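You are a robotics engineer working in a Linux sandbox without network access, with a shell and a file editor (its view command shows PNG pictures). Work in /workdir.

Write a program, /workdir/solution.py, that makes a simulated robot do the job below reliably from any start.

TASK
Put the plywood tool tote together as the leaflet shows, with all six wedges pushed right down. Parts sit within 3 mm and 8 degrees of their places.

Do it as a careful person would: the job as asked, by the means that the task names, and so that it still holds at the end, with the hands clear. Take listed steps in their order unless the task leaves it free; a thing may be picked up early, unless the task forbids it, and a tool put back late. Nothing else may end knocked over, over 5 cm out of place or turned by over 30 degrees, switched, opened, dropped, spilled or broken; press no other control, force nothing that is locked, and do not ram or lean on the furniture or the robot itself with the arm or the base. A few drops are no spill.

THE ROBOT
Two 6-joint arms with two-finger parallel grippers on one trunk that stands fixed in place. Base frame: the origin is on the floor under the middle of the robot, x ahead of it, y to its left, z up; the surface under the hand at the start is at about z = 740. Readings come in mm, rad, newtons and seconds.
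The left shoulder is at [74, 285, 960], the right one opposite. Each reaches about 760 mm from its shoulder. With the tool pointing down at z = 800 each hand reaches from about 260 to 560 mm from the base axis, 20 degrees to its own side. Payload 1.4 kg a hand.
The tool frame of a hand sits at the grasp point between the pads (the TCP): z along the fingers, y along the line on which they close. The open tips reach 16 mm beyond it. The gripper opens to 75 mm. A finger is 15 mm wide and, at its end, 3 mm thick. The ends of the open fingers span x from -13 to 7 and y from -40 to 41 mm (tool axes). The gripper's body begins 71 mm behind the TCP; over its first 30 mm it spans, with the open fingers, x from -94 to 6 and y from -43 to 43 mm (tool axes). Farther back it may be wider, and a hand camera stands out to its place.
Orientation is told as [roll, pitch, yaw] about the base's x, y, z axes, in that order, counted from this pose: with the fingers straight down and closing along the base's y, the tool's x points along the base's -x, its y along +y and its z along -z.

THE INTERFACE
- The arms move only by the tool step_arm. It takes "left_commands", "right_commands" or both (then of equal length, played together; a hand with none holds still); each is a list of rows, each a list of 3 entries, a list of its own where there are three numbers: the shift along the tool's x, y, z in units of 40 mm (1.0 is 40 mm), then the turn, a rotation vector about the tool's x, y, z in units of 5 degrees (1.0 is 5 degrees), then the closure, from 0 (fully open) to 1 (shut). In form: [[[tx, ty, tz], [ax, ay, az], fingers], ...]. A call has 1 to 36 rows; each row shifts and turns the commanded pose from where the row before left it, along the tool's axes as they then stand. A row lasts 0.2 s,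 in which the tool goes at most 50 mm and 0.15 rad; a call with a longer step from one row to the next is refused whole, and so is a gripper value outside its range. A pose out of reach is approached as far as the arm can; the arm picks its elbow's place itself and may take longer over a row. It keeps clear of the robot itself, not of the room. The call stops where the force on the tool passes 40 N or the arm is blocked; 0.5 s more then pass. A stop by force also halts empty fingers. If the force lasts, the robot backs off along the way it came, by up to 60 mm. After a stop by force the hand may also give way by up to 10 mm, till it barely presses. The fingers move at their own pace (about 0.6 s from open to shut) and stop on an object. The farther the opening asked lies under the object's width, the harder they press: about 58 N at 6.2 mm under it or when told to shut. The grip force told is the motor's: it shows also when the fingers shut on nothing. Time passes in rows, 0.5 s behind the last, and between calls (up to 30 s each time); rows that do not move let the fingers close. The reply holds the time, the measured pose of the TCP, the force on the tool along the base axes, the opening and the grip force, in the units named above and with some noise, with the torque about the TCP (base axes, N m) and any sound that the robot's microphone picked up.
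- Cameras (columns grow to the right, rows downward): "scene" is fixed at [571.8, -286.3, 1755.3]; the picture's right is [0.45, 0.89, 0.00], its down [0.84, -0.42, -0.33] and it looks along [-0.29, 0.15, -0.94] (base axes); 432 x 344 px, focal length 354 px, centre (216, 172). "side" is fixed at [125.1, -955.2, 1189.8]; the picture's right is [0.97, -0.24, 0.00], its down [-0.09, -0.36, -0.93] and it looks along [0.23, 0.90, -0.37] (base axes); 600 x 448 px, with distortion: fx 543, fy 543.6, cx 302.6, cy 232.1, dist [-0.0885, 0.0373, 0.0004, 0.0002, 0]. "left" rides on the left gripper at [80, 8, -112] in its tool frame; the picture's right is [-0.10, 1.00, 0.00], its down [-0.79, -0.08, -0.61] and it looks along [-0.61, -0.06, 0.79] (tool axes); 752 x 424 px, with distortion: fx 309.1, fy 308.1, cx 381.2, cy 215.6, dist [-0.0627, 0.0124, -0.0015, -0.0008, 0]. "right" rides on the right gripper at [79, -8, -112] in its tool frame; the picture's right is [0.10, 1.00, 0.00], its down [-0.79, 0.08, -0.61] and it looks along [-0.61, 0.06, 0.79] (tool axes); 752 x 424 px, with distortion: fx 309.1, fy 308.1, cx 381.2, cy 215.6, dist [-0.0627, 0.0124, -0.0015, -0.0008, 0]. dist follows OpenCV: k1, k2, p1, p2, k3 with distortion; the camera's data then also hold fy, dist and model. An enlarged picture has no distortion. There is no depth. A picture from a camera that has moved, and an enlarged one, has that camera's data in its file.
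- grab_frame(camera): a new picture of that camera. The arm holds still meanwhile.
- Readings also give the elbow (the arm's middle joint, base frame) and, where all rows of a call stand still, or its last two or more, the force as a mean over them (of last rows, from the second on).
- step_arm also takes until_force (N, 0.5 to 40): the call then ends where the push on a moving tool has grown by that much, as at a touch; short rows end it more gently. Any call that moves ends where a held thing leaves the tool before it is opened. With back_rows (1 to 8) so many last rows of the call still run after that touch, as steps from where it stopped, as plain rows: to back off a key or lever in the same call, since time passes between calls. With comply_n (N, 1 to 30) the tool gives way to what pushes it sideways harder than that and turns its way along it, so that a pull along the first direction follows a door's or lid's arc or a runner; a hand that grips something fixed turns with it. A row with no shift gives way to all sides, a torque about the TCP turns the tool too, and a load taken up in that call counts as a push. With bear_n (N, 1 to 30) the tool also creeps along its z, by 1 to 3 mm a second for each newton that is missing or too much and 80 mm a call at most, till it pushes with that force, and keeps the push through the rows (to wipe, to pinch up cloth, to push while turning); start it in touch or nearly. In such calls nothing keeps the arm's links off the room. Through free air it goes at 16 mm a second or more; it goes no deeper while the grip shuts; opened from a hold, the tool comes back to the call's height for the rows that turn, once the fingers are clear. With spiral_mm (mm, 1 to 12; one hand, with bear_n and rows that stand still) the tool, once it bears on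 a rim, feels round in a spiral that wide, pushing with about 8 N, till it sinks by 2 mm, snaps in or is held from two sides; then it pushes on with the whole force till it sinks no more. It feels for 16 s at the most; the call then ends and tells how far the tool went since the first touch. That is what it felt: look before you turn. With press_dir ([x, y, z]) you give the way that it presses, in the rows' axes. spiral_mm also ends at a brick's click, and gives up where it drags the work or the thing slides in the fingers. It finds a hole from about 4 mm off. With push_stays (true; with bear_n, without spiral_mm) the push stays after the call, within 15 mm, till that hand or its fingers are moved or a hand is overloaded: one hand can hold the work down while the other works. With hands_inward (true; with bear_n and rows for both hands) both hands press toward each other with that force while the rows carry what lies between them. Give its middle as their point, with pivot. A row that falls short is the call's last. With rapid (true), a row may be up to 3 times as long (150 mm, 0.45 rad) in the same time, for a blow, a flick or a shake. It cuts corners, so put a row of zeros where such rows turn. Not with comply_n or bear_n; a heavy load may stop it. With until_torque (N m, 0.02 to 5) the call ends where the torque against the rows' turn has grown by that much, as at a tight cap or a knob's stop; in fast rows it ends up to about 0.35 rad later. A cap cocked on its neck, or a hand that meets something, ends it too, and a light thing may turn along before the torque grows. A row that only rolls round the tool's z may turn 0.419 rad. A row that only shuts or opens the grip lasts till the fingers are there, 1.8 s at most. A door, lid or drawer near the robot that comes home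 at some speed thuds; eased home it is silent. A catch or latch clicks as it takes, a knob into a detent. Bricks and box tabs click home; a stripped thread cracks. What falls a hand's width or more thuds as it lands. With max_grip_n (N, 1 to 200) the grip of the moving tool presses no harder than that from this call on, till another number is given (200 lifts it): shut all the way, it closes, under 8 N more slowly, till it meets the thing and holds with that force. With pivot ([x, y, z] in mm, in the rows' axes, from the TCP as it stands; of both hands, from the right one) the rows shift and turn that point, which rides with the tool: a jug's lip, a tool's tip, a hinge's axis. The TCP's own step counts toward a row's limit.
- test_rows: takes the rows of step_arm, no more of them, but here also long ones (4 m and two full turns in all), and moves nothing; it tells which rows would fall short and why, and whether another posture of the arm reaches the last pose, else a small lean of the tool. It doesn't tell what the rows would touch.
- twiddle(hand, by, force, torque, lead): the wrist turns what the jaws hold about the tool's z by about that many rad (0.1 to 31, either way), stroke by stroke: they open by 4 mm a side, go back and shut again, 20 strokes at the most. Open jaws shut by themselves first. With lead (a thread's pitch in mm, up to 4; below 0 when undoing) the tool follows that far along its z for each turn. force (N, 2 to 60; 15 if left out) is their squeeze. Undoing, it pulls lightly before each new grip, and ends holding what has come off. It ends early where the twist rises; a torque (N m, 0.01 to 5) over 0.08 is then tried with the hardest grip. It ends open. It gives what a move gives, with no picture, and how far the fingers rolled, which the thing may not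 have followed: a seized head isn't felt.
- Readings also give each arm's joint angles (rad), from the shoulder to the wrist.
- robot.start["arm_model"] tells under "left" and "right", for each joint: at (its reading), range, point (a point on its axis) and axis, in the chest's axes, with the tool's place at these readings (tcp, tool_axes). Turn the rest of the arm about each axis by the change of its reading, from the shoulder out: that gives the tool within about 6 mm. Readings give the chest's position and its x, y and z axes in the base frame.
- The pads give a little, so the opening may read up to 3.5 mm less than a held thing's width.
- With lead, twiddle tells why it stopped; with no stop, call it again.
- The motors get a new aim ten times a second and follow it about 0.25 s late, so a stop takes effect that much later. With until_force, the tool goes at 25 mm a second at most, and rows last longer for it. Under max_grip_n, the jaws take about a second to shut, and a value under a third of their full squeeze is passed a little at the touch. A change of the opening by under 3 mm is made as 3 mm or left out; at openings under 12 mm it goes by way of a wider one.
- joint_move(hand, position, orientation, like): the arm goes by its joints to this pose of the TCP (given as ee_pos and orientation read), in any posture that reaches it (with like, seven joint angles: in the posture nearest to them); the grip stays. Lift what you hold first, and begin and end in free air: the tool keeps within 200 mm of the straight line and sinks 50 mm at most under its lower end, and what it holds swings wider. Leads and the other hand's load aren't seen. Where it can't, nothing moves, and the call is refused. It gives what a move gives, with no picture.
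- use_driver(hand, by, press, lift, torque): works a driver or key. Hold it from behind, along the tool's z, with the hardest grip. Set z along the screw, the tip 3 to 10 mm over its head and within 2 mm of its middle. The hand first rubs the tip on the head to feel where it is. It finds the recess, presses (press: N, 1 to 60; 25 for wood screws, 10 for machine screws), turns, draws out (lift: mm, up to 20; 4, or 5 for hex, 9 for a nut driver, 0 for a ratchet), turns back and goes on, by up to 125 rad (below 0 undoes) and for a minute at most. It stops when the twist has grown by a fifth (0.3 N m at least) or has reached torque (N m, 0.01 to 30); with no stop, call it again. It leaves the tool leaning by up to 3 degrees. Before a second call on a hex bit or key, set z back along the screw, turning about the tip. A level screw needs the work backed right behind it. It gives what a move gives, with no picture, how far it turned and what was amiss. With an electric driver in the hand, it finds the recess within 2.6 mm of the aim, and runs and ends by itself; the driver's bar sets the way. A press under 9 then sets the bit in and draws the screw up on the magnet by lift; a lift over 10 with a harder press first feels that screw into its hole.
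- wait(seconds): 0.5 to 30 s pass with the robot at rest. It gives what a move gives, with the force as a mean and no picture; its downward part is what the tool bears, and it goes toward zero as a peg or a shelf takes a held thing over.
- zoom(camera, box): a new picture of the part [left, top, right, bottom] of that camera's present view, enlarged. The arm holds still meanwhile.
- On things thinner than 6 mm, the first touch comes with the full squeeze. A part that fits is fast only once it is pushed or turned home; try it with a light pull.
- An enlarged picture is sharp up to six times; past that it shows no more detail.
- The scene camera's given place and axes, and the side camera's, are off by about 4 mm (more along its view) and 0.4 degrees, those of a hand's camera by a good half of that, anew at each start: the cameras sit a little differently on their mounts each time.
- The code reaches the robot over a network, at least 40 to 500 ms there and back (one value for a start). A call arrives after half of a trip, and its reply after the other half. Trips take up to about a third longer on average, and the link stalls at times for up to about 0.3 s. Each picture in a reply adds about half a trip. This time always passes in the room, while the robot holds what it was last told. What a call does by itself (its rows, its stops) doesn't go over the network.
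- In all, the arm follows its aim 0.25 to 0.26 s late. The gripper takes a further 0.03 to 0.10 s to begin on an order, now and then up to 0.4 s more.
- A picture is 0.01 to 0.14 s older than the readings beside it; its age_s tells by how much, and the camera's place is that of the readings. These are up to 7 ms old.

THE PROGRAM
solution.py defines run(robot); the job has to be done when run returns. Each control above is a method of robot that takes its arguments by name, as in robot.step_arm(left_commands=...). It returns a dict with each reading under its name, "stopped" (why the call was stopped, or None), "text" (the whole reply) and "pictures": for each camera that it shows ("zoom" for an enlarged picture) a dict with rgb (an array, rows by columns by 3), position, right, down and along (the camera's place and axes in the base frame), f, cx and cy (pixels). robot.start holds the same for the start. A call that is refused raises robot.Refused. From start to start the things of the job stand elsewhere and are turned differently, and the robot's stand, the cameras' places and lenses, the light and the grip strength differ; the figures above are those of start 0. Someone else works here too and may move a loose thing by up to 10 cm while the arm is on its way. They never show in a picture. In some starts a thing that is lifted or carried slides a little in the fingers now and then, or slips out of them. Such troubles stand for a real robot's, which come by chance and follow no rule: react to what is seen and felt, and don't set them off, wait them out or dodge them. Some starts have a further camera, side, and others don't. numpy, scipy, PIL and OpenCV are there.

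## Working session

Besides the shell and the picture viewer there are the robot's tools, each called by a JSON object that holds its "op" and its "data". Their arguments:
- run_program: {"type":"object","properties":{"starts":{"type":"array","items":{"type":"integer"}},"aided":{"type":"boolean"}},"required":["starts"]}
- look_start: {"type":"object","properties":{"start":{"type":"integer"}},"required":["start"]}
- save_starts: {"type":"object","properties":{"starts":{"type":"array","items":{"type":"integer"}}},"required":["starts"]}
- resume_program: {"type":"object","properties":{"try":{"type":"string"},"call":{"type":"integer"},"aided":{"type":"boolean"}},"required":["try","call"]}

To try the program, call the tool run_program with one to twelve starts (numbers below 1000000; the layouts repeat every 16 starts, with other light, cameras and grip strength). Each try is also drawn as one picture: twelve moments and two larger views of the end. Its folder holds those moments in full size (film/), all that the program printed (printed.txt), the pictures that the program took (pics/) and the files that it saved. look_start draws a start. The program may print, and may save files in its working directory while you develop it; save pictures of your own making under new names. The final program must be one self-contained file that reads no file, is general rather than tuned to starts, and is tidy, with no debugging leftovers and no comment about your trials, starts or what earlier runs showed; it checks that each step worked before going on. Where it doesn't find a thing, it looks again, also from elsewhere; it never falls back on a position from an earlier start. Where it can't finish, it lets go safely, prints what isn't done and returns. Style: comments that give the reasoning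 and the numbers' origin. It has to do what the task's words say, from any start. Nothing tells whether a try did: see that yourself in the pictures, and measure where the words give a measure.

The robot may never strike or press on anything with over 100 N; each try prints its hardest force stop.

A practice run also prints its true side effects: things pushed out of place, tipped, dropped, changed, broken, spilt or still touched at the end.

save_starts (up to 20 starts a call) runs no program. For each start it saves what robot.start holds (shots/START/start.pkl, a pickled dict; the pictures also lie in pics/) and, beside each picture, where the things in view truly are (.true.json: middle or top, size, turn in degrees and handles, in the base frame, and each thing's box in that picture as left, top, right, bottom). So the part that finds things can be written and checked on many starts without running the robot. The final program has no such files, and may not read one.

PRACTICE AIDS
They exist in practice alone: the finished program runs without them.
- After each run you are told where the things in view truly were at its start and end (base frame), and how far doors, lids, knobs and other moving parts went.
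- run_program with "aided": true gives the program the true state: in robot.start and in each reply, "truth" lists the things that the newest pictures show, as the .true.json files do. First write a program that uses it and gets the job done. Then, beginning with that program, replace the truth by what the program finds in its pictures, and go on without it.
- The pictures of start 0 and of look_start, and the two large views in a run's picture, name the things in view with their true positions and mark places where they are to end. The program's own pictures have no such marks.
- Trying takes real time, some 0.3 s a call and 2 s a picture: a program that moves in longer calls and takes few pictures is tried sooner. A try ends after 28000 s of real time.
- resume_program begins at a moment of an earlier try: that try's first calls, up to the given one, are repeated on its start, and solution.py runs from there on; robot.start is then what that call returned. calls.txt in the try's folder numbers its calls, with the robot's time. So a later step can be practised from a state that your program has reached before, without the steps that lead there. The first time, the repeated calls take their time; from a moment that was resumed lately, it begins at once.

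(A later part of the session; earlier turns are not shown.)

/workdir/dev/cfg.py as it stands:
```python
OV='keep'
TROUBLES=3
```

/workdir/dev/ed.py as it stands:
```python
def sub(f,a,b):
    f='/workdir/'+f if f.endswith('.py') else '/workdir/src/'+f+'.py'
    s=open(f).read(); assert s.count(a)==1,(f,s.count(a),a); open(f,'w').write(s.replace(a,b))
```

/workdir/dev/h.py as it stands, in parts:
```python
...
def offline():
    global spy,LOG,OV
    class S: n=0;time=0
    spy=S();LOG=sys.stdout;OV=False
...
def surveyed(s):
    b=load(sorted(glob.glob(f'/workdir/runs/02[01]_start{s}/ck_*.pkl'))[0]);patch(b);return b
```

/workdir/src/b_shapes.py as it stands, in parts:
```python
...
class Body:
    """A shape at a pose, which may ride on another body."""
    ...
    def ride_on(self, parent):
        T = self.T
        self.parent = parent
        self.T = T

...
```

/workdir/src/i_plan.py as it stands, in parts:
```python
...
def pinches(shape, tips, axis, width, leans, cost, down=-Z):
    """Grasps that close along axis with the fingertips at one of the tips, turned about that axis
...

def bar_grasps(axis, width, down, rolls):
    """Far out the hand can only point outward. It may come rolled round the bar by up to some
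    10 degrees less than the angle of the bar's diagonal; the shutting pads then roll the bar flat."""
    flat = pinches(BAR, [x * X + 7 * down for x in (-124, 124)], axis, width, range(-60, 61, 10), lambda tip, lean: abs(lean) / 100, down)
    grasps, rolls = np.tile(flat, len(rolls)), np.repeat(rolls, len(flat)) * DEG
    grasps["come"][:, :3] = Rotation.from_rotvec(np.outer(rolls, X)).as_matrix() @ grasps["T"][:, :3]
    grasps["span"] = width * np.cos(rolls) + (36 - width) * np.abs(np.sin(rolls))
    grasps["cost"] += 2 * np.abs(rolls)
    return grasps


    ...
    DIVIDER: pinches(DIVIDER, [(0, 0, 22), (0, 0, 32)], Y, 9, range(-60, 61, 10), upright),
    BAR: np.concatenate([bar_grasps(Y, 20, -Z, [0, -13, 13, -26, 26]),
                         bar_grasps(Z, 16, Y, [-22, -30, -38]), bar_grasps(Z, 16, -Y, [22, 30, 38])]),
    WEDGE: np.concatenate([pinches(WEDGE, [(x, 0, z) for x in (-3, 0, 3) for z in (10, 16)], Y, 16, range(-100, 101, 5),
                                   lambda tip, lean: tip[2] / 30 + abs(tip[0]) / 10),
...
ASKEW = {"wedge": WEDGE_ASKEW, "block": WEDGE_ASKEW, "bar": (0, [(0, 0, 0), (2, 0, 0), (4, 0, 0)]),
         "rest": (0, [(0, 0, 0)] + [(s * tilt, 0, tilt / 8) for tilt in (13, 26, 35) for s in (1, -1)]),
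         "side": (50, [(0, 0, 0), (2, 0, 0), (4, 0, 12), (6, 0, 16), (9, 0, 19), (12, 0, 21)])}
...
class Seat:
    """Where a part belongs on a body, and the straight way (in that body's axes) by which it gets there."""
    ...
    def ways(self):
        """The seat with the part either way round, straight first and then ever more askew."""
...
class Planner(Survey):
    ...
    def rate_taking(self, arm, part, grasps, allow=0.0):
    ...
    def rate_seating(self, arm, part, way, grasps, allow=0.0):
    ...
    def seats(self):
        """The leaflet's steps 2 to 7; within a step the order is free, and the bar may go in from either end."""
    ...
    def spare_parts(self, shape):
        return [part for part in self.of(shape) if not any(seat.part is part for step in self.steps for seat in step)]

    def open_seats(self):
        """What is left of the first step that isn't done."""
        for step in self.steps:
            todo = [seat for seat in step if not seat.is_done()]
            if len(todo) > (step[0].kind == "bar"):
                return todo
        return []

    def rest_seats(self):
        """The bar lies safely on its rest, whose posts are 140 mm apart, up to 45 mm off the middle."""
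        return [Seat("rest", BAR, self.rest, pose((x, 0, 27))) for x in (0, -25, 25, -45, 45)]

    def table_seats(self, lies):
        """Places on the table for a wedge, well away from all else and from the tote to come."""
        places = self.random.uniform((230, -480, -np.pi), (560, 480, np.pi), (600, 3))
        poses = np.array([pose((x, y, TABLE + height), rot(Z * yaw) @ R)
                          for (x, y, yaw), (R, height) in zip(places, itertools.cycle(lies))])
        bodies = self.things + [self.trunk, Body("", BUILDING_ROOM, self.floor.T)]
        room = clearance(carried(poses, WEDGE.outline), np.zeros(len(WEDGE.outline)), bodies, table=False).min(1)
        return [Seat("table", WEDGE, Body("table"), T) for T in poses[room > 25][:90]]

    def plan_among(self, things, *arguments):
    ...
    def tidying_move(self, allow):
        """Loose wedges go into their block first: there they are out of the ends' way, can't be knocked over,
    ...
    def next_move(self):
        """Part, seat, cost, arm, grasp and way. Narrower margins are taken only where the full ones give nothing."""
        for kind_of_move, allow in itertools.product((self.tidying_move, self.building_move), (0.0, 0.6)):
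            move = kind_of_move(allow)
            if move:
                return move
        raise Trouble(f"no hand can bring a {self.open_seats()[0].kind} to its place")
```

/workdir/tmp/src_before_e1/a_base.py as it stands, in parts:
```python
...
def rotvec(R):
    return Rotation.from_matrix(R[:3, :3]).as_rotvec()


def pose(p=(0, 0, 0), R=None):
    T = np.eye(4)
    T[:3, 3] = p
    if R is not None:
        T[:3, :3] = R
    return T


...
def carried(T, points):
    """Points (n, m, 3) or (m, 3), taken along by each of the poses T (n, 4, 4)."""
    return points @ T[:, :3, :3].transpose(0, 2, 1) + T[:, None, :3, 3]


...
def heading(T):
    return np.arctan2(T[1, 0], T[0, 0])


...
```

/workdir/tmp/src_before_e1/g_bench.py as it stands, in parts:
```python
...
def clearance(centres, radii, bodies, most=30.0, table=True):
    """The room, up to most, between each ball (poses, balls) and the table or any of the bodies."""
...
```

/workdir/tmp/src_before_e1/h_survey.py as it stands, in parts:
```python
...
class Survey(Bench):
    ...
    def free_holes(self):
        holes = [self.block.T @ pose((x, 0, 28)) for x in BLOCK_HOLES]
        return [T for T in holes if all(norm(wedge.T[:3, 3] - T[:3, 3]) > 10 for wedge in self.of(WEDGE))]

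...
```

```bash
cd /workdir; cat src/j_work.py src/k_job.py
```

```text
# ---------------------------------------------------------------------------
# Taking a part and setting it in
# ---------------------------------------------------------------------------

IN_PLANE = np.array([1, 0, 1, 0, 1, 0])     # the pads square a part up; only these ways can it lie off between them


def offsets(part, way, up=0.0):
    """How far the part's key points lie short of their seat, and how they lie beside the way there."""
    gaps = apply(way.at(), way.keys) + up * Z - apply(part.T, way.keys)
    short = gaps @ way.direction()
    return short, gaps - np.outer(short, way.direction())


class Worker(Planner):
    # Seeing the part

    def views(self, arm, part, eyes, points, whole, get):
        """Pictures for placing a part: a wedge needs an enlarged one, the other parts fill the view as it is."""
        pictures = [get(arm.camera)] if whole or part.shape is not WEDGE else []
        if part.shape is WEDGE:
            pictures.append(get(arm.camera, corners_of([part]), 32))
        return pictures + [get(eye, points, 45) for eye in eyes]

    def place(self, pictures, part, guesses):
        """Fits all that is in view. The part has few edges beside the rest, so it also gets a search of its own
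        from each guess (a pose on its parent and its looseness) till one fits well; later ones have to do clearly better."""
        part.local, basis = guesses[0]
        fit = self.fit(pictures, {part: basis}, 3)
        best = joint = (fit.seen(part)[1] + 0.03, part.local)
        for k, (part.local, looseness) in enumerate(guesses):
            count, share = Fit(pictures, [part], self.hiders(), {part: looseness}, 4).seen(part)
            best = max(best, (share * (count > 0.6 * fit.seen(part)[0]) - 0.07 * k, part.local), key=lambda b: b[0])
            if best[0] > 0.8:
                break
        part.local = best[1]
        return fit if best is joint else self.fit(pictures, {part: basis / 3}, 1)

    def is_plausible(self, fit, bodies):
        """Where things are right, 60 % or more of their edges are found, and elsewhere some 30 %."""
        count, share = fit.seen(*bodies)
        return count < 12 or share > 0.42

    def check_seen(self, fit, bodies, name):
        if not self.is_plausible(fit, bodies):
            raise Trouble(f"the {name} is not where it should be")

    def sight(self, arm, part, whole):
        """Places the hand and a part that it is about to take."""
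        play = ((0.6, 0.4, 0.3), (1, 1, 2)) if part.shape is WEDGE else ((1, 0.3, 0), (0.1, 0, 0.2))
        pictures = self.views(arm, part, [], None, whole, self.picture)
        fit = self.fit(pictures, {part: loose(*play, part.T)} if part.parent else {}, 3)
        if part.shape is WEDGE and not self.is_plausible(fit, [part]):
            self.lose(part)
        self.check_seen(fit, [part], part.name)

    def in_hand(self, arm, slip):
        """How a held part may lie between the pads: it slides by slip mm and swings about the fingertips."""
        return loose((slip, 0.3, slip), (0.6, 1.5 * slip, 0.7), arm.hand.T, apply(arm.hand.T, FINGERTIP * Z) - arm.held.T[:3, 3])

    def watch(self, arm, eyes=(), points=None, whole=False, slip=0.8):
        """Places the held part and what is round it, by the hand's own camera and the other eyes."""
        part, meant = arm.held, arm.grasp["T"]
        if not arm.has_hold():
            raise Trouble(f"the {part.name} has slipped out")
        off = difference(inv(arm.lie @ meant), np.eye(4))
        local = arm.lie if part.shape is BAR else inv(meant @ twisted(np.eye(4), off * IN_PLANE))
        pictures = self.views(arm, part, eyes, points, whole, self.picture)
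        fit = self.place(pictures, part, [(local, self.in_hand(arm, slip)), (local, self.in_hand(arm, 5))])
        # The hand's own camera gives the same picture each time, with the same error in depth, which mustn't add up.
        if eyes or norm(apply(part.local, part.shape.corners) - apply(local, part.shape.corners), axis=1).max() > 2:
            arm.lie = part.local
        say("     in hand", (difference(inv(part.local @ meant), np.eye(4)) / SHIFT_TURN).round(1), fit.seen(part))
        return fit

    def inspect(self, arm, part, seat, eyes=()):
        """Places a part that has been let go, as it was left or in its seat. Returns whether it is right in."""
        way = seat.facing(part)
        gap = min(norm(way.at()[:3, 3] - part.T[:3, 3]), 20)
        basis = loose(1 + np.abs(way.direction()) * gap / 3, 1.5 + gap / 3)
        points = self.focus(way, part, 0)
        if sum(self.count_seen(p, part) for p in self.views(arm, part, eyes, points, False, self.imagined)) < 20:
            self.hand_view(arm, apply(part.T, part.shape.outline), 150)
        pictures = self.views(arm, part, eyes, points, False, self.picture)
        seated = way.local if part.parent else way.at()
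        fit = self.place(pictures, part, [(part.local, basis), (seated, loose(1, 1.5))])
        short, beside = offsets(part, way)
        say("   left at", short.round(1), (beside @ way.on.T[:3, :3]).round(1).tolist(),
            (difference(part.T, way.at())[3:] @ way.on.T[:3, :3] / DEG).round(1), fit.seen(part))
        if not fit.agrees([part], 10, 0.42):
            seat.part = None
            self.lose(part)
            raise Trouble(f"the {part.name} hasn't stayed where it was put")
        # Well within the task's 3 mm and 8 degrees; a wedge has to be down to what a picture can tell.
        return (short.max() < (1.0 if part.shape is WEDGE else 1.8) and short.min() > -3 and
                norm(beside, axis=1).max() < 2.8 and norm(difference(part.T, way.at())[3:]) < 6 * DEG)

    def focus(self, way, part, gate):
        """What an enlarged picture has to show of the part and its seat."""
        keys = np.vstack([apply(way.at(short), way.keys) for short in (gate - 16, gate + 10)])
        return np.vstack([keys - 40 * Z, keys + 25 * Z]) if part.shape is BAR else np.vstack([keys, corners_of([part])])

    # Taking

    def make_room(self, arm, hands):
        """Sends the other arm away if it is near any of these poses."""
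        angles = np.array([arm.angles(T) for T in hands])
        if not arm.other.busy and self.room(arm, angles, arm.other.bodies, table=False).min() < 28:
            self.park(arm.other)

    def withdraw(self, arm):
        """Takes the hand out of a tight place, by the way that was noted on going in."""
        way_out, arm.way_out, arm.busy = arm.way_out, None, False
        if way_out is not None:
            if arm.push.any():
                arm.relax()
            must(arm.line(way_out, 10, 0.5))

    def take(self, arm, part, grasp, lift):
        def hand(back=0.0):
            return backed(part.T @ grasp["come"], back)

        def slip():
            return inv(hand()) @ arm.hand.T

        def miss():
            return np.abs((apply(slip(), FINGERTIP * Z) - FINGERTIP * Z) / (2.0, 1.5, 2.5)).max()

        arm.opening, arm.grasp = grasp["span"] + GAPE, grasp
        arm.failures.append(hand())     # till it has worked
        self.make_room(arm, [hand(), hand(grasp["depth"])])
        self.travel(arm, arm.angles(hand(grasp["depth"] + HOVER)))
        self.sight(arm, part, True)
        if self.rate_taking(arm, part, np.array([grasp]), 1.0)[0] == np.inf:
            raise Trouble(f"the {part.name} can't be taken as planned")
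        arm.way_out = hand(grasp["depth"] + HOVER)
        must(arm.line(hand(grasp["depth"] + 3), 15, 1.0, 3))
        self.sight(arm, part, False)
        for _ in range(2):
            must(arm.settle(hand(), miss))
            self.sight(arm, part, False)
            say("take miss", round(miss(), 2), difference(slip(), np.eye(4)) / SHIFT_TURN)
            if miss() < 1.2:
                break
        off = difference(slip(), np.eye(4)) * IN_PLANE
        arm.set_opening(0)
        say("gap", arm.gap)
        if not arm.has_hold():
            arm.set_opening(grasp["span"] + GAPE)
            self.doubted.add(part)
            raise Trouble(f"the fingers have missed the {part.name}")
        arm.failures.pop()
        part.parent, part.local, part.home = arm.hand, inv(grasp["T"] @ twisted(np.eye(4), off)), None
        arm.held, arm.lie, arm.way_out = part, part.local, None
        if lift:
            must(arm.line(shifted(arm.hand.T, lift * Z), 6, 0.6))
        self.watch(arm, slip=1.0 if grasp["span"] == grasp["width"] else 2.0)

    # Setting in

    def best_way(self, arm, seat):
        """The way into the seat that suits the part as it really lies in the hand, or None."""
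        grasp = np.array([arm.grasp])
        grasp["T"] = inv(arm.held.local)
        for allow in (0.0, 1.0):
            best = (np.inf, None)
            for way in seat.ways():
                if way.cost < best[0]:
                    best = min(best, (self.rate_seating(arm, arm.held, way, grasp, allow)[0], way), key=lambda b: b[0])
            if best[1]:
                return best[1]
        return None

    def bring(self, arm, seat):
        """Carries the held part to just before its seat, with a look from higher up on the way in case
        someone has moved things. Returns the way in, or None if there is none with this grip."""
        def waiting(way, up):
            return shifted(way.at(way.depth + 15), up * Z + (1 + up / 20) * way.aside()) @ inv(arm.held.local)

        way = self.best_way(arm, seat)
        if way is None or seat.part is arm.held:        # the latter is in its seat already, but not right in
            return way
        self.make_room(arm, [waiting(way, 0), way.at(way.left) @ inv(arm.held.local)])
        for up in (60, 85, 40):
            q = arm.reach(waiting(way, up), 2)
            if spare(q) > 0 and self.room(arm, q, self.obstacles(arm, other=False))[0] > 15:
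                self.travel(arm, q)
                self.check_seen(self.watch(arm, whole=True), self.group(seat.on), seat.on.name)
                way = self.best_way(arm, seat)
                break
        if way:
            self.travel(arm, arm.angles(waiting(way, 0)))
            arm.way_out = waiting(way, 0)
        return way

    def footholds(self, arm, margin):
        """Angles that have the shut fingertips 18 mm over the floor, between its feet. Room between
        the ends is scarce, so the poses with the best margin(angles) are varied over a few rounds."""
        low, high = np.array([(-np.pi, 0, -np.pi, -60, -48), (np.pi, 60 * DEG, np.pi, 60, 48)])
        numbers = self.random.uniform(low, high, (1500, 5))
        for _ in range(4):
            azimuth, lean, spin, x, y = numbers.T
            T = np.tile(np.eye(4), (len(x), 1, 1))
            T[:, :3, :3] = Rotation.from_euler("ZYZ", np.c_[azimuth, np.pi - lean, spin]).as_matrix()
            T[:, :3, 3] = apply(self.floor.T, np.c_[x, y, np.full(len(x), DECK_Z + 18)])
            q = arm.reach(backed(T, FINGERTIP))
            able = spare(q) > 10 * DEG
            if not able.any():
                return q[able]
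            q, margins = q[able], margin(q[able])
            best = numbers[able][np.argsort(-np.minimum(margins, 4))[:40]]
            numbers = np.clip(np.repeat(best, 8, 0) + self.random.normal(0, 0.04 * (high - low), (8 * len(best), 5)), low - (9, 0, 9, 0, 0), high + (9, 0, 9, 0, 0))
        return q

    def helper_for(self, arm, way, gate):
        """Brings the other hand to where its camera best shows how the held part meets the gate. For an end
        it also holds the floor down, which is too light to stay put. Returns the further cameras to use."""
        part, other, holds = arm.held, arm.other, way.kind == "end"
        across = np.eye(3) - 0.7 * np.outer(way.direction(), way.direction())

        def doubt():
            pictures = self.views(arm, part, [other.camera], self.focus(way, part, gate), True, self.imagined)
            shown = self.in_view(pictures)
            fit = Fit(pictures, shown, self.hiders(), self.freedoms(pictures, shown, {part: self.in_hand(arm, 2)}), 0)
            spreads = fit.doubt_between(part, way.on, apply(part.T, way.keys), fit.foreseen())
            return np.sqrt(np.linalg.eigvalsh(across @ spreads @ across).max())

        def margin(qs):
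            centres, radii = other.balls(qs, other.opening)
            apart = clearance(centres, radii, ghosts, 50, table=False).min(1)
            return np.minimum(clearance(centres, radii, bodies).min(1) - (11 if holds else 25), (apart - 30) / 2)

        if way.kind not in ("end", "side", "divider", "bar", "wedge"):     # the other seats are roomy
            return []
        ghosts = []     # the working arm all along its way
        for short in np.linspace(way.left, gate + 15, 2 + int(gate / 80)):
            arm.show(arm.angles(way.at(short) @ inv(part.local)))
            ghosts += [Body("", body.shape, body.T) for body in arm.bodies + [part]]
        arm.show(arm.q, arm.aim - arm.q)
        bodies, other.opening = self.obstacles(other), 0 if holds else 75
        middle = self.focus(way, part, gate).mean(0)
        options = self.footholds(other, margin) if holds else self.viewpoints(other, middle, 200, 460, 15)
        q = self.best_of(other, options, lambda qs: margin(qs) > 0, lambda: 8 * doubt(), 20)
        if q is None:
            say("no helper")
            self.park(other)
            return [self.scene]
        self.travel(other, q)
        self.fit([self.picture(other.camera)], tries=3)
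        say("doubt with other", doubt())
        if holds:
            height = apply(inv(self.floor.T), apply(other.hand.T, FINGERTIP * Z))[2] - DECK_Z
            other.busy, other.way_out = True, shifted(other.hand.T, 8 * Z)
            down = shifted(other.hand.T, -height * Z)
            must(other.line(down, 6))
            must(other.line(down, force=-14 * Z, shake=0.5, calm=3))
        return [other.camera]

    def feed(self, arm, way):
        """Lines the held part up before each gate, eases it through, and pushes it home. Returns the further cameras used."""
        part = arm.held
        up = 4.0 * (way.kind == "end")      # an end is lined up clear of the table, where nothing drags it
        lead = 3.5 * (way.kind in ("end", "bar"))       # a tongue may still stick on its chamfer

        def hand(short, aside=0.0 * Z):
            return shifted(way.at(short), aside) @ inv(part.local)

        def miss():
            beside = offsets(part, way, up)[1] * (1, 1, 0.3 if up else 1)
            return norm(beside, axis=1).max() / (1.6 if part.shape in (BAR, END) else 1.2)

        def look(gate, whole=False):
            fit = self.watch(arm, eyes, self.focus(way, part, gate), whole)
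            self.check_seen(fit, self.group(way.on), way.on.name)
            short, beside = offsets(part, way)
            say("   at", short.round(1), (beside @ way.on.T[:3, :3]).round(1).tolist(),
                (difference(part.T, way.at())[3:] @ way.on.T[:3, :3] / DEG).round(1), "bias", (arm.bias / DEG).round(1))
            return short.max()

        def push(short, newtons, aside=0.0 * Z, pace=4):
            point = apply(way.at(short), way.keys).mean(0)
            must(arm.line(hand(short, aside), pace, 1.0, 3, newtons * way.direction() - 3 * Z * bool(up), point))

        def passes(gate):
            for _ in range(3):
                must(arm.settle(hand(gate + 5.5, up * Z), miss))
                look(gate)
                if miss() < 1:
                    break
            if up:
                must(arm.line(hand(gate + 7, -1.5 * Z), 3, 0.8, 2))
                push(gate + 7, 0)
                push(gate - 14, 4)
            else:
                push(gate - lead - 7, 0, pace=3)
            aside = np.zeros(3)
            for radius in (2.5, 3.5, 5):
                if look(gate) < gate - lead - 2.5:
                    return True
                # It has met the rim. Pressed on lightly, it is slid toward the opening and round it.
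                aside = np.clip(aside + offsets(part, way)[1].mean(0), -6, 6)
                push(gate - lead - 1, 2.5, aside)
                must(arm.stir(way.direction(), radius))
                say("   stirred", radius, aside.round(1))
            return look(gate) < gate - lead - 2.5

        arm.busy = True
        gates = [gate for gate in way.gates if way.left + 3 < gate < offsets(part, way)[0].max() + 6]
        eyes = self.helper_for(arm, way, (gates + [0])[0])
        look((gates + [0])[0], True)
        for gate in gates:
            if way.kind == "bar" and gate != gates[0]:
                # Borne on the window's sill, the bar adds more to the tote's hold on the table than to its drag.
                for short in np.linspace(gates[0] - 15, gate + 20, 5)[1:]:
                    must(arm.line(hand(short, -3 * Z), 8, 0.8, 1))
                    if look(gates[0]) > short + 20:
                        raise Trouble("the bar drags the tote along")
                eyes = self.helper_for(arm, way, gate)
                look(gate)
            if not any(passes(gate) for _ in range(3)):
                raise Trouble(f"the {part.name} doesn't go in")
        beyond = 0.0
        for newtons in [0] if way.left else way.pushes:
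            push(way.left - beyond, newtons)
            short = look(0)
            if (-0.8 if part.shape is BAR else -np.inf) < short < 0.8:
                break
            beyond += short * (part.shape is BAR)       # it has no stop, and friction holds it back
        arm.relax()
        if way.depth and short > way.gates[-1] - 2.5:
            raise Trouble(f"the {part.name} isn't far enough in to be let go")
        return eyes

    def let_go(self, arm, way):
        part = arm.held
        part.ride_on(None if way.kind == "table" else way.on)
        arm.held, arm.way_out = None, backed(arm.hand.T, arm.grasp["depth"] + 15)
        arm.set_opening(arm.grasp["width"] + GAPE)
        self.withdraw(arm)

    def press(self, part, seat, newtons):
        """Presses the middle of the part's top down with shut fingertips. Returns the arm that did."""
        way, top = seat.facing(part), np.array([0, 0, part.shape.high[2]])
        turns = Rotation.from_euler("ZYZ", self.random.uniform((-np.pi, 130 * DEG, -np.pi), (np.pi, np.pi, np.pi), (900, 3))).as_matrix()
        # Leaning fingertips touch with the lowest side of their 12 x 6 mm end.
        touch = np.c_[np.tanh(-4 * turns[:, 2, :2]) * (5, 2.5) - (0.7, 0), np.full(len(turns), FINGERTIP)]

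        def hands(T, up):
            poses = np.tile(np.eye(4), (len(turns), 1, 1))
            poses[:, :3, :3], poses[:, :3, 3] = turns, apply(T, top) + up * Z - (turns @ touch[..., None])[..., 0]
            return poses

        costs = []
        for arm in self.arms:
            stages = [(hands(way.at(), 3), 0.0), (hands(part.T, 25), 0.0)]
            costs.append(self.rate(arm, stages, self.obstacles(arm, [part], other=False), 0.3) + 3 * (1 + turns[:, 2, 2]) +
                         0.1 * np.nan_to_num(travel_time(arm.reach(stages[1][0]), arm.q)))
        which, k = np.unravel_index(np.argmin(costs), (2, len(turns)))
        if costs[which][k] == np.inf:
            raise Trouble(f"no hand can press on the {part.name}")
        arm = self.arms[which]
        say("PRESS", arm.side, newtons, "lean", round(angle_between(turns[k, :, 2], -Z) / DEG), round(costs[which][k], 1))
        arm.opening = 0
        self.make_room(arm, [hands(part.T, 0)[k]])
        self.travel(arm, arm.angles(hands(part.T, 25)[k]))
        self.inspect(arm, part, seat)
        arm.way_out, over = hands(part.T, 30)[k], hands(part.T, 5)[k]
        must(arm.settle(over, lambda: norm((arm.hand.T @ (*touch[k], 1) - over @ (*touch[k], 1))[:2]) / 1.5))
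        must(arm.line(hands(part.T, 0)[k], 3, 0.8))
        for force in (2, newtons):
            must(arm.line(hands(way.at(), 0)[k], 4, 0.8, 3, -force * Z, apply(way.at(), top)))
        self.withdraw(arm)
        return arm


# ---------------------------------------------------------------------------
# The whole job
# ---------------------------------------------------------------------------

class Job(Worker):
    def places_to_put_back(self, part):
        if part.shape is WEDGE:
            return self.hole_seats() + self.table_seats(WEDGE_LIES)
        if part.shape is BAR:
            return self.rest_seats()
        slots = [Seat("holder", part.shape, holder, pose((0, HOLDER_SLOTS[part.shape], 9))) for holder in self.of(HOLDER)]
        return [slot for slot in slots if not any(other.parent is slot.on for other in self.of(part.shape))]

    def take_next(self):
        part, seat, cost, arm, grasp, way = self.next_move()
        say("=====", seat.kind, seat.local[:3, 3].round(), "part", part.T[:3, 3].round(), arm.side, round(cost, 1), "left", way.left, "ask", way.cost,
            "lean", round(angle_between((way.at() @ grasp["T"])[:3, 2], -Z) / DEG), "w", grasp["width"])
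        arm.goal, arm.tries = seat, 0
        self.take(arm, part, grasp, 66 if part.parent is self.floor and part.shape is not WEDGE else 32)

    def set_down(self, arm):
        """Puts what the arm holds into the seat that it is meant for or, failing that, back where it can be taken anew."""
        part, arm.tries = arm.held, arm.tries + 1
        for seat in [arm.goal] * (arm.tries <= 2) + self.places_to_put_back(part):
            way = self.bring(arm, seat)
            if way:
                break
        else:
            raise Trouble(f"the {part.name} can't be put anywhere")
        say("  way", way.kind, "left", way.left, "ask", way.cost)
        arm.failures.append(way.at() @ inv(part.local))     # till it has worked
        eyes = self.feed(arm, way)
        arm.failures.pop()
        self.let_go(arm, way)
        builds = any(seat in step for step in self.steps)
        seat.part, seat.tries = part if builds else None, seat.tries * (seat.part is part)
        right_in = self.inspect(arm, part, seat, eyes)
        self.withdraw(arm.other)
        if builds and right_in and not (way.left and part.shape is WEDGE):      # that one hasn't been pushed yet
            part.home = seat.facing(part).local
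        if seat.kind == "block" and not right_in and offsets(part, seat.facing(part))[0].max() > 4:
            self.inspect(self.press(part, seat, 4), part, seat)

    def drive_home(self, seat):
        """Works on a part that is in its seat but not right in. If that is of no use, it is taken out again."""
        part, seat.tries = seat.part, seat.tries + 1
        if seat.kind in ("end", "bar"):
            plan = self.plan([part], [seat], 0.6).get((part, seat))
            if plan is None or seat.tries > 3:
                raise Trouble(f"the {part.name} can't be pushed right in")
            _, arm, grasp, _ = plan
            arm.goal, arm.tries = seat, 0
            self.take(arm, part, grasp, 0)
        elif seat.tries > len(seat.pushes):
            seat.part = None
        elif self.inspect(self.press(part, seat, seat.pushes[seat.tries - 1]), part, seat):
            part.home = seat.facing(part).local

    def step(self):
        holding = [arm for arm in self.arms if arm.held]
        unfinished = [seat for seat in self.open_seats() if seat.part]
        if holding:
            self.set_down(holding[0])
        elif unfinished:
            self.drive_home(unfinished[0])
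        elif self.doubted:
            say("DOUBTED", [(t.name, t.T[:3, 3].round()) for t in self.doubted])
            self.take_stock()
        else:
            self.take_next()

    def recover(self):
        """Gets the hands out of the work and looks at the whole bench again."""
        for arm in self.arms:
            if arm.held and not arm.has_hold():
                part, arm.held = arm.held, None
                self.lose(part)
        for arm in sorted(self.arms, key=lambda a: a.held is None):
            self.withdraw(arm)
        self.take_stock()
```

```bash
sleep 120; cd /workdir; cat tmp/plan_a.txt tmp/plan_b.txt
```

```text
(no output)
```

```bash
sleep 100; cd /workdir; cat tmp/plan_a.txt tmp/plan_b.txt; ps aux | grep t10 | head; uptime
```

```text
0 bl:r0.9/5 bl:r1.8/20 bl:r6.0/10A0.6 ta[297. 468. 746.]:l3.5/-20 bl:l3.0/-55 en:l2.1/-30 en:r1.8/-20 we:r4.9/5 we:l4.7/-45A1.5 we:l4.1/-50A1.5 we:r3.6/25 si:l1.9/-30 si:r0.8/-10 di:r2.1/-20 di:r0.6/-10 ba:l1.0/-50w20 we:r2.4/-5 we:l2.2/-50 161 s
1 bl:l0.9/0 bl:l0.9/-15 bl:l1.0/-15 ta[342. 440. 748.]:l2.0/-20 ta[480. 450. 761.]:l1.3/40 bl:l1.3/-15 en:r1.8/-20 en:l1.7/-40 we:l4.6/-45A2.1 we:r4.2/25 we:l4.1/25A0.6 we:r3.3/40 si:r1.3/-30 si:l0.9/-10 di:l0.8/-20 di:r0.8/-20 ba:r1.8/30w20 we:r1.8/-45 we:l1.6/-45 225 s
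agent     7375  0.0  0.0   4320  2692 ?        S    01:13   0:00 grep t10
 01:13:27 up  5:06,  0 users,  load average: 3.58, 1.98, 0.86
```

```bash
cd /workdir/dev; pkill -f t10.py; cat > t25.py <<'E'
from h import *
offline()
def desc(c,arm,g,way):
    T=way.at()@g['T'];lean=np.sign(T[2,0])*np.arccos(-T[2,2])/DEG
    return f"{way.kind[:2]}:{arm.side[0]}{c:.1f}/{lean:.0f}"+(f"w{g['width']:.0f}s{g['span']:.0f}" if way.shape is BAR else '')+(f"A{way.cost:.1f}" if way.cost else '')
for s in [int(a) for a in sys.argv[1:]]:
    b=surveyed(s);b.steps=b.seats();t0=time.time();out=[]
    for step in b.steps[:4]:
        for seat in step:
            part=b.spare_parts(seat.shape)[0];part.ride_on(seat.on);part.T=seat.at();seat.part=part;part.home=seat.local
    for w in b.spare_parts(WEDGE):
        if w.parent is None: w.T=b.free_holes()[0];w.ride_on(b.block)
    while b.open_seats() and len(out)<25:
        try: part,seat,c,arm,g,way=b.next_move()
        except Trouble as t: out.append(str(t));break
        out.append(desc(c,arm,g,way));part.ride_on(None if seat.kind=='table' else seat.on);part.T=seat.at()
        if seat.kind not in('block','table','rest'): seat.part=part;part.home=seat.local
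    print(s,' '.join(out),round(time.time()-t0),'s',flush=True)
E
(python t25.py 2 4 8 10 14 0 6 12 > ../tmp/plan_a.txt 2>&1 &) ; python t25.py 7 11 13 9 15 1 3 5 > ../tmp/plan_b.txt 2>&1; sleep 20; cat ../tmp/plan_?.txt
```

```text
2 ba:r5.4/30w20s25 we:l2.8/-45A0.6 we:r1.5/-55 9 s
4 no hand can bring a bar to its place 1 s
8 no hand can bring a bar to its place 2 s
10 no hand can bring a bar to its place 2 s
14 ba:r2.9/-40w20s25 we:l3.6/-33A2.1 we:r1.5/-55 7 s
0 ba:l1.0/-50w20s20 we:r2.4/-5 we:l2.2/-50 6 s
6 ba:r1.6/0w20s23 we:r1.8/-45 we:l1.5/-50 8 s
12 ba:r1.4/10w20s20 we:l3.3/-20 we:r2.8/40 8 s
7 ba:r3.9/10w20s25 we:r2.3/-55 we:l1.8/-45 7 s
11 re:r5.0/32w20s23A1.1 ba:l3.4/10w20s25 we:r3.2/-50A0.6 we:l1.6/-55 10 s
13 no hand can bring a bar to its place 5 s
9 ba:r2.2/-50w20s23 we:l2.1/5 we:r1.5/-55 9 s
15 ba:l2.7/20w20s23 we:r1.9/-35 we:l1.8/-40 6 s
1 ba:r1.8/30w20s20 we:r1.8/-35 we:l1.6/-50 8 s
3 ba:l1.1/0w20s20 we:r2.0/-25 we:l1.9/-40 4 s
5 ba:l1.1/10w20s20 we:l2.0/-30 we:r1.5/-50 4 s
```

```bash
cd /workdir/dev; cat > t26.py <<'E'
from h import *
offline()
G=GRASPS[BAR]
for s in [int(a) for a in sys.argv[1:]]:
    b=surveyed(s);b.steps=b.seats();t0=time.time();out=[]
    print('==',s,'floor',b.floor.T[:2,3].round(),round(heading(b.floor.T)/DEG),'bar',b.bar.T[:3,3].round(),round(heading(b.bar.T)/DEG),'block',b.block.T[:2,3].round(),round(heading(b.block.T)/DEG))
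    def kinds(m):
        r={}
        for g in G[m]:
            roll=round(rotvec(g['come']@inv(g['T']))[0]/DEG)
            lean=round(np.arcsin(g['T'][0,2])/DEG)
            r.setdefault((int(np.sign(g['T'][0,3])),int(g['width']),roll),set()).add(lean)
        return ' '.join(f'{k}:{min(v)}..{max(v)}'.replace(' ','') for k,v in sorted(r.items()))
    for arm in b.arms:
        print(' take early',arm.side,kinds(np.isfinite(b.rate_taking(arm,b.bar,G,0.6))))
    for step in b.steps[:4]:
        for seat in step:
            part=b.spare_parts(seat.shape)[0];part.ride_on(seat.on);part.T=seat.at();seat.part=part;part.home=seat.local
    for w in b.spare_parts(WEDGE):
        if w.parent is None: w.T=b.free_holes()[0];w.ride_on(b.block)
    for arm in b.arms:
        print(' take late',arm.side,kinds(np.isfinite(b.rate_taking(arm,b.bar,G,0.6))))
        for seat in b.steps[4]:
            m=np.any([np.isfinite(b.rate_seating(arm,b.bar,w,G,0.6)) for w in seat.ways()],0)
            if m.any(): print('   seat',arm.side,seat.way[0],kinds(m))
E
python t26.py 4 8 10 13
```

```text
== 4 floor [546.  39.] 95 bar [681. -10. 767.] 93 block [414.   4.] 90
 take early left (1,20,-26):-30..0
 take early right (-1,16,22):0..0 (-1,16,30):-10..0 (-1,16,38):-20..10
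 take late left 
   seat left -1.0 (-1,20,-26):-10..30 (-1,20,-13):-10..30 (-1,20,0):-10..30 (-1,20,13):-10..30 (-1,20,26):-10..30 (1,20,-26):-30..10 (1,20,-13):-30..10 (1,20,0):-30..10 (1,20,13):-30..10 (1,20,26):-30..10
 take late right (-1,16,30):40..40 (-1,16,38):30..40
   seat right 1.0 (-1,16,22):50..50 (-1,16,30):50..50 (-1,16,38):50..50 (1,16,-38):-50..-50 (1,16,-30):-50..-50 (1,16,-22):-50..-50
== 8 floor [ 521. -186.] 77 bar [ 648. -169.  767.] 90 block [ 392. -111.] 88
 take early left (1,16,30):-10..-10 (1,16,38):-20..-10
 take early right (-1,20,-26):-40..20 (1,16,30):-10..-10 (1,16,38):-10..0 (1,20,-26):0..40
 take late left (1,20,-26):-50..-50
   seat left -1.0 (-1,16,-38):40..60 (-1,16,-30):40..60 (-1,16,-22):40..60 (1,16,22):-60..-40 (1,16,30):-60..-40 (1,16,38):-60..-40
 take late right 
   seat right 1.0 (-1,20,-26):-10..20 (-1,20,-13):-10..20 (-1,20,0):-10..20 (-1,20,13):-10..20 (-1,20,26):-10..20 (1,20,-26):-20..10 (1,20,-13):-20..10 (1,20,0):-20..10 (1,20,13):-20..10 (1,20,26):-20..10
== 10 floor [530. -18.] 79 bar [657.  55. 767.] 93 block [374.  38.] 90
 take early left (1,16,30):0..20 (1,16,38):0..20 (1,20,-26):-20..10
 take early right (-1,20,-26):0..20
 take late left (1,16,30):-40..-40 (1,16,38):-40..-30 (1,20,-26):-50..-10 (1,20,-13):-50..-40
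 take late right 
   seat right 1.0 (-1,20,-26):0..50 (-1,20,-13):0..50 (-1,20,0):0..50 (-1,20,13):0..50 (-1,20,26):0..50 (1,20,-26):-50..0 (1,20,-13):-50..0 (1,20,0):-50..0 (1,20,13):-50..0 (1,20,26):-50..0
== 13 floor [492. -28.] 83 bar [ 644. -151.  767.] 112 block [ 373. -124.] 90
 take early left (1,20,-13):-30..-30 (1,20,0):-40..-40
 take early right (-1,16,22):-10..-10 (-1,16,30):-20..20 (-1,16,38):-40..10 (-1,20,-26):-40..0 (1,20,-26):-10..40
 take late left 
   seat left -1.0 (-1,20,-26):-10..20 (-1,20,-13):-10..20 (-1,20,0):-10..20 (-1,20,13):-10..20 (-1,20,26):-10..20 (1,20,-26):-20..10 (1,20,-13):-20..10 (1,20,0):-20..10 (1,20,13):-20..10 (1,20,26):-20..10
 take late right (-1,16,22):-10..20 (-1,16,30):-10..20 (-1,16,38):-10..10 (-1,20,-26):-20..0
   seat right 1.0 (-1,20,-26):0..40 (-1,20,-13):0..40 (-1,20,0):0..40 (-1,20,13):0..40 (-1,20,26):0..40 (1,20,-26):-40..0 (1,20,-13):-40..0 (1,20,0):-40..0 (1,20,13):-40..0 (1,20,26):-40..0
```

```bash
cd /workdir/dev; cat > e2.py <<'E'
from ed import sub
sub('i_plan','''def bar_grasps(axis, width, down, rolls):''','''def bar_grasps(axis, width, down, rolls):''')
sub('i_plan','''    flat = pinches(BAR, [x * X + 7 * down for x in (-124, 124)], axis, width, range(-60, 61, 10), lambda tip, lean: abs(lean) / 100, down)
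''','''    flat = pinches(BAR, [x * X + depth * down for x in (-124, 124)], axis, width, range(-60, 61, 10),
                   lambda tip, lean: abs(lean) / 100 + 0.2 - depth / 30, down)
''')
sub('i_plan','def bar_grasps(axis, width, down, rolls):','def bar_grasps(axis, width, down, depth, rolls):')
sub('i_plan','''    BAR: np.concatenate([bar_grasps(Y, 20, -Z, [0, -13, 13, -26, 26]),
                         bar_grasps(Z, 16, Y, [-22, -30, -38]), bar_grasps(Z, 16, -Y, [22, 30, 38])]),
''','''    BAR: np.concatenate([bar_grasps(Y, 20, -Z, 6, [0, -13, 13, -26, 26]), bar_grasps(Y, 20, -Z, 1, [0]),
                         bar_grasps(Z, 16, Y, 6, [-22, -30, -38]), bar_grasps(Z, 16, -Y, 6, [22, 30, 38])]),
''')
sub('i_plan','''"rest": (0, [(0, 0, 0)] + [''','''"rest": (0, [(0, 0, 0), (0, 0, 4)] + [''')
sub('i_plan','''        """The bar lies safely on its rest, whose posts are 140 mm apart, up to 45 mm off the middle."""
        return [Seat("rest", BAR, self.rest, pose((x, 0, 27))) for x in (0, -25, 25, -45, 45)]

    def table_seats(self, lies):
        """Places on the table for a wedge, well away from all else and from the tote to come."""
        places = self.random.uniform((230, -480, -np.pi), (560, 480, np.pi), (600, 3))
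        poses = np.array([pose((x, y, TABLE + height), rot(Z * yaw) @ R)
                          for (x, y, yaw), (R, height) in zip(places, itertools.cycle(lies))])
        bodies = self.things + [self.trunk, Body("", BUILDING_ROOM, self.floor.T)]
        room = clearance(carried(poses, WEDGE.outline), np.zeros(len(WEDGE.outline)), bodies, table=False).min(1)
        return [Seat("table", WEDGE, Body("table"), T) for T in poses[room > 25][:90]]
''','''        """Places to lay the bar down: its rest, or the table."""
        return [Seat("rest", BAR, self.rest, pose(27 * Z))] + [
            Seat("rest", BAR, Body("table", None, T), np.eye(4)) for T in self.clearings(BAR, [(np.eye(3), 8.0)])[:25]]

    def table_seats(self, lies):
        return [Seat("table", WEDGE, Body("table"), T) for T in self.clearings(WEDGE, lies)[:90]]

    def clearings(self, shape, lies):
        """Poses on the table that are well away from all else and from the tote to come."""
        places = self.random.uniform((230, -480, -np.pi), (560, 480, np.pi), (int(15 * shape.radius) + 200, 3))
        poses = np.array([pose((x, y, TABLE + height), rot(Z * yaw) @ R)
                          for (x, y, yaw), (R, height) in zip(places, itertools.cycle(lies))])
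        bodies = self.things + [self.trunk, Body("", BUILDING_ROOM, self.floor.T)]
        return poses[clearance(carried(poses, shape.outline[::2]), np.zeros(len(shape.outline[::2])), bodies, table=False).min(1) > 25]
''')
sub('j_work','''part.ride_on(None if way.kind == "table" else way.on)''','''part.ride_on(way.on if way.on.shape else None)''')
E
python e2.py; cat > t25.py <<'E'
from h import *
offline()
def desc(c,arm,g,way):
    T=way.at()@g['T'];lean=np.sign(T[2,0])*np.arccos(-T[2,2])/DEG
    return f"{way.kind[:2]}{way.at()[:2,3].round() if way.kind=='rest' else ''}:{arm.side[0]}{c:.1f}/{lean:.0f}"+(f"w{g['width']:.0f}s{g['span']:.0f}" if way.shape is BAR else '')+(f"A{way.cost:.1f}" if way.cost else '')
def do(b,move,out):
    part,seat,c,arm,g,way=move
    out.append(desc(c,arm,g,way));part.ride_on(seat.on if seat.on.shape else None);part.T=seat.at()
    if seat.kind not in('block','table','rest'): seat.part=part;part.home=seat.local
for s in [int(a) for a in sys.argv[1:]]:
    b=surveyed(s);b.steps=b.seats();t0=time.time();out=[]
    for w in b.spare_parts(WEDGE):
        if w.parent is None: w.T=b.free_holes()[0];w.ride_on(b.block)
    m=b.tidying_move(0) or b.tidying_move(0.6)
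    if m: do(b,m,out)
    out.append('|')
    for step in b.steps[:4]:
        for seat in step:
            part=b.spare_parts(seat.shape)[0];part.ride_on(seat.on);part.T=seat.at();seat.part=part;part.home=seat.local
    while b.open_seats() and len(out)<25 and b.open_seats()[0].kind=='bar':
        try: do(b,b.next_move(),out)
        except Trouble as t: out.append(str(t));break
    print(s,' '.join(out),round(time.time()-t0),'s',flush=True)
E
(python t25.py 2 4 8 10 14 0 6 12 > ../tmp/plan_a.txt 2>&1 &) ; python t25.py 7 11 13 9 15 1 3 5 > ../tmp/plan_b.txt 2>&1; sleep 20; cat ../tmp/plan_?.txt
```

```text
2 re[262. 191.]:l2.5/0w20s25A0.5 | ba:r2.1/-40w20s20 8 s
4 re[274.  76.]:l3.4/10w20s25A0.5 | ba:l2.2/10w20s20A0.4 4 s
8 re[ 261. -246.]:r2.4/0w20s25A0.5 | ba:r1.3/0w20s20 6 s
10 re[262. 191.]:l2.8/0w20s25A0.5 | ba:r2.4/-30w20s20 5 s
14 | ba:r2.9/-40w20s25 0 s
0 | ba:l1.0/-50w20s20 1 s
6 | ba:r1.6/0w20s23 1 s
12 | ba:r1.3/10w20s20 2 s
7 | ba:r3.8/10w20s25 1 s
11 re[237. 418.]:l3.0/0w20s25A0.5 | ba:l1.9/10w20s20 6 s
13 re[ 238. -133.]:l2.9/-40w20s20A0.5 | ba:r2.4/10w20s20 6 s
9 | ba:r2.2/-50w20s23 1 s
15 | ba:l2.6/20w20s23 1 s
1 | ba:r1.8/30w20s20 3 s
3 | ba:l1.1/0w20s20 3 s
5 | ba:l1.1/10w20s20 3 s
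```

```bash
cd /workdir; cat dev/lib.py; cat sl lg; printf "OV='keep'\nTROUBLES=3\n" > dev/cfg.py; df -h /workdir | tail -1; du -sh runs
```

```text
import glob,os,sys,pickle,time
_ns=globals()
for _f in sorted(glob.glob('/workdir/src/*.py')):
    exec(compile(open(_f).read(),_f,'exec'),_ns)
np.set_printoptions(precision=2,suppress=True,linewidth=200)
from PIL import Image
def cam_T(p):
    U,_,V=np.linalg.svd(np.array([p['right'],p['down'],p['along']]).T)
    return pose(p['position'],U@V)
def read_T(r,side): return pose(r[side+'_ee_pos'],Rotation.from_euler('xyz',r[side+'_orientation']).as_matrix()@TOOL_DOWN)
def overlay(fit,k=0,s=1.0,gamma=.75):
    pic=fit.pictures[k]
    im=cv2.resize((255*(pic.rgb/255.)**gamma).astype(np.uint8),None,fx=s,fy=s,interpolation=cv2.INTER_CUBIC)
    pixels,normal,span,fine,J,owners,points=fit._points(pic)
    if len(pixels):
        pl,st=fit._peaks(pic,pixels,normal,span,3*fine+1)
        ok=(st*np.exp(-.5*(pl/1.5/fine[:,None])**2)).max(1)>.25
        for p,d,o in zip(pixels,span,ok):
            a=((p-d*.25+.5)*s-.5)*16;b=((p+d*.25+.5)*s-.5)*16
            cv2.line(im,tuple(int(v) for v in a),tuple(int(v) for v in b),(0,255,0) if o else (255,0,255),1,cv2.LINE_AA,4)
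    return im
def sheet(ims,out,cols=2):
    h=max(i.shape[0] for i in ims);w=max(i.shape[1] for i in ims);rows=(len(ims)+cols-1)//cols
    M=np.zeros((h*rows,w*cols,3),np.uint8)
    for k,i in enumerate(ims): M[k//cols*h:k//cols*h+i.shape[0],k%cols*w:k%cols*w+i.shape[1]]=i
    Image.fromarray(M).save(out)
def truth_T(t):
    c=np.array(t['centre']);y=t['yaw']*DEG;n=t['name']
    if n=='handle bar': return flat_pose(*c,y)
    if n=='wedge':
        if t['tilt']<10: return flat_pose(c[0],c[1],c[2]-2.5,y)
        return None
    if 'holder' in n: y+=np.pi/2
    return flat_pose(c[0],c[1],t['foot_top_z'][0],y)
SH={'tote floor':FLOOR,'handle bar':BAR,'tote end':END,'tote side':SIDE,'tote divider':DIVIDER,'wedge':WEDGE,'wedge block':BLOCK}
def truth_bodies(s):
    sys.path.insert(0,'/workdir');import json
    T={}
    for f in sorted(glob.glob(f'/workdir/shots/{s%16}/pics/*.true.json')):
        for t in json.load(open(f))['things']: T[(t['name'],tuple(t['centre']))]=t
    out=[]
    for t in T.values():
        if t['name'] in SH and truth_T(t) is not None:
            b=Body(t['name'],SH[t['name']],truth_T(t));out.append(b)
            if t['name']=='tote side': out.append(Body('holder',HOLDER,shifted(b.T,-9*Z)))
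            if t['name']=='handle bar': out.append(Body('rest',REST,shifted(b.T,-27*Z)))
    return out
#!/bin/bash
# sl run [from] : very short log
W=130 /workdir/lg $1 ${2:-0} | grep -v -e "in hand" -e CHECKP -e " gap " -e "take miss" -e " way " | sed -e 's/\[\[/[/;s/\]\]/]/;s/doubt with other/d/' | awk '{ if ($0 ~ / at \[/ && $0 !~ /left at/) {s=$0; sub(/.* at /,"",s); sub(/\] .*/,"]",s); printf "%s", s} else if ($0 ~ /left at/) {s=$0; sub(/.*left at /,"",s); sub(/\] .*\(/,"] (",s); printf " left%s", s} else if ($0 ~ /\] d /) {s=$0; sub(/.*\] d /,"",s); printf " d%s ", s} else {printf "\n%s ", $0}}' | cut -c1-${C:-300}; echo
#!/bin/bash
# lg run [from-call] : short log
f=$(ls -d /workdir/runs/$1* | head -1)/log.txt
grep -v " fit " $f | grep -v " ran " | awk -v a=${2:-0} -F'[][ ]+' '($2+0>=a || $0 !~ /^\[/)' | cut -c1-${W:-150} | sed -e "s/  */ /g" -e "s/ bias.*//" -e "s/\(0\.[0-9][0-9]\)[0-9]*/\1/g"
/dev/vda        252G  4.9G   77G   6% /
3.4G	runs
```

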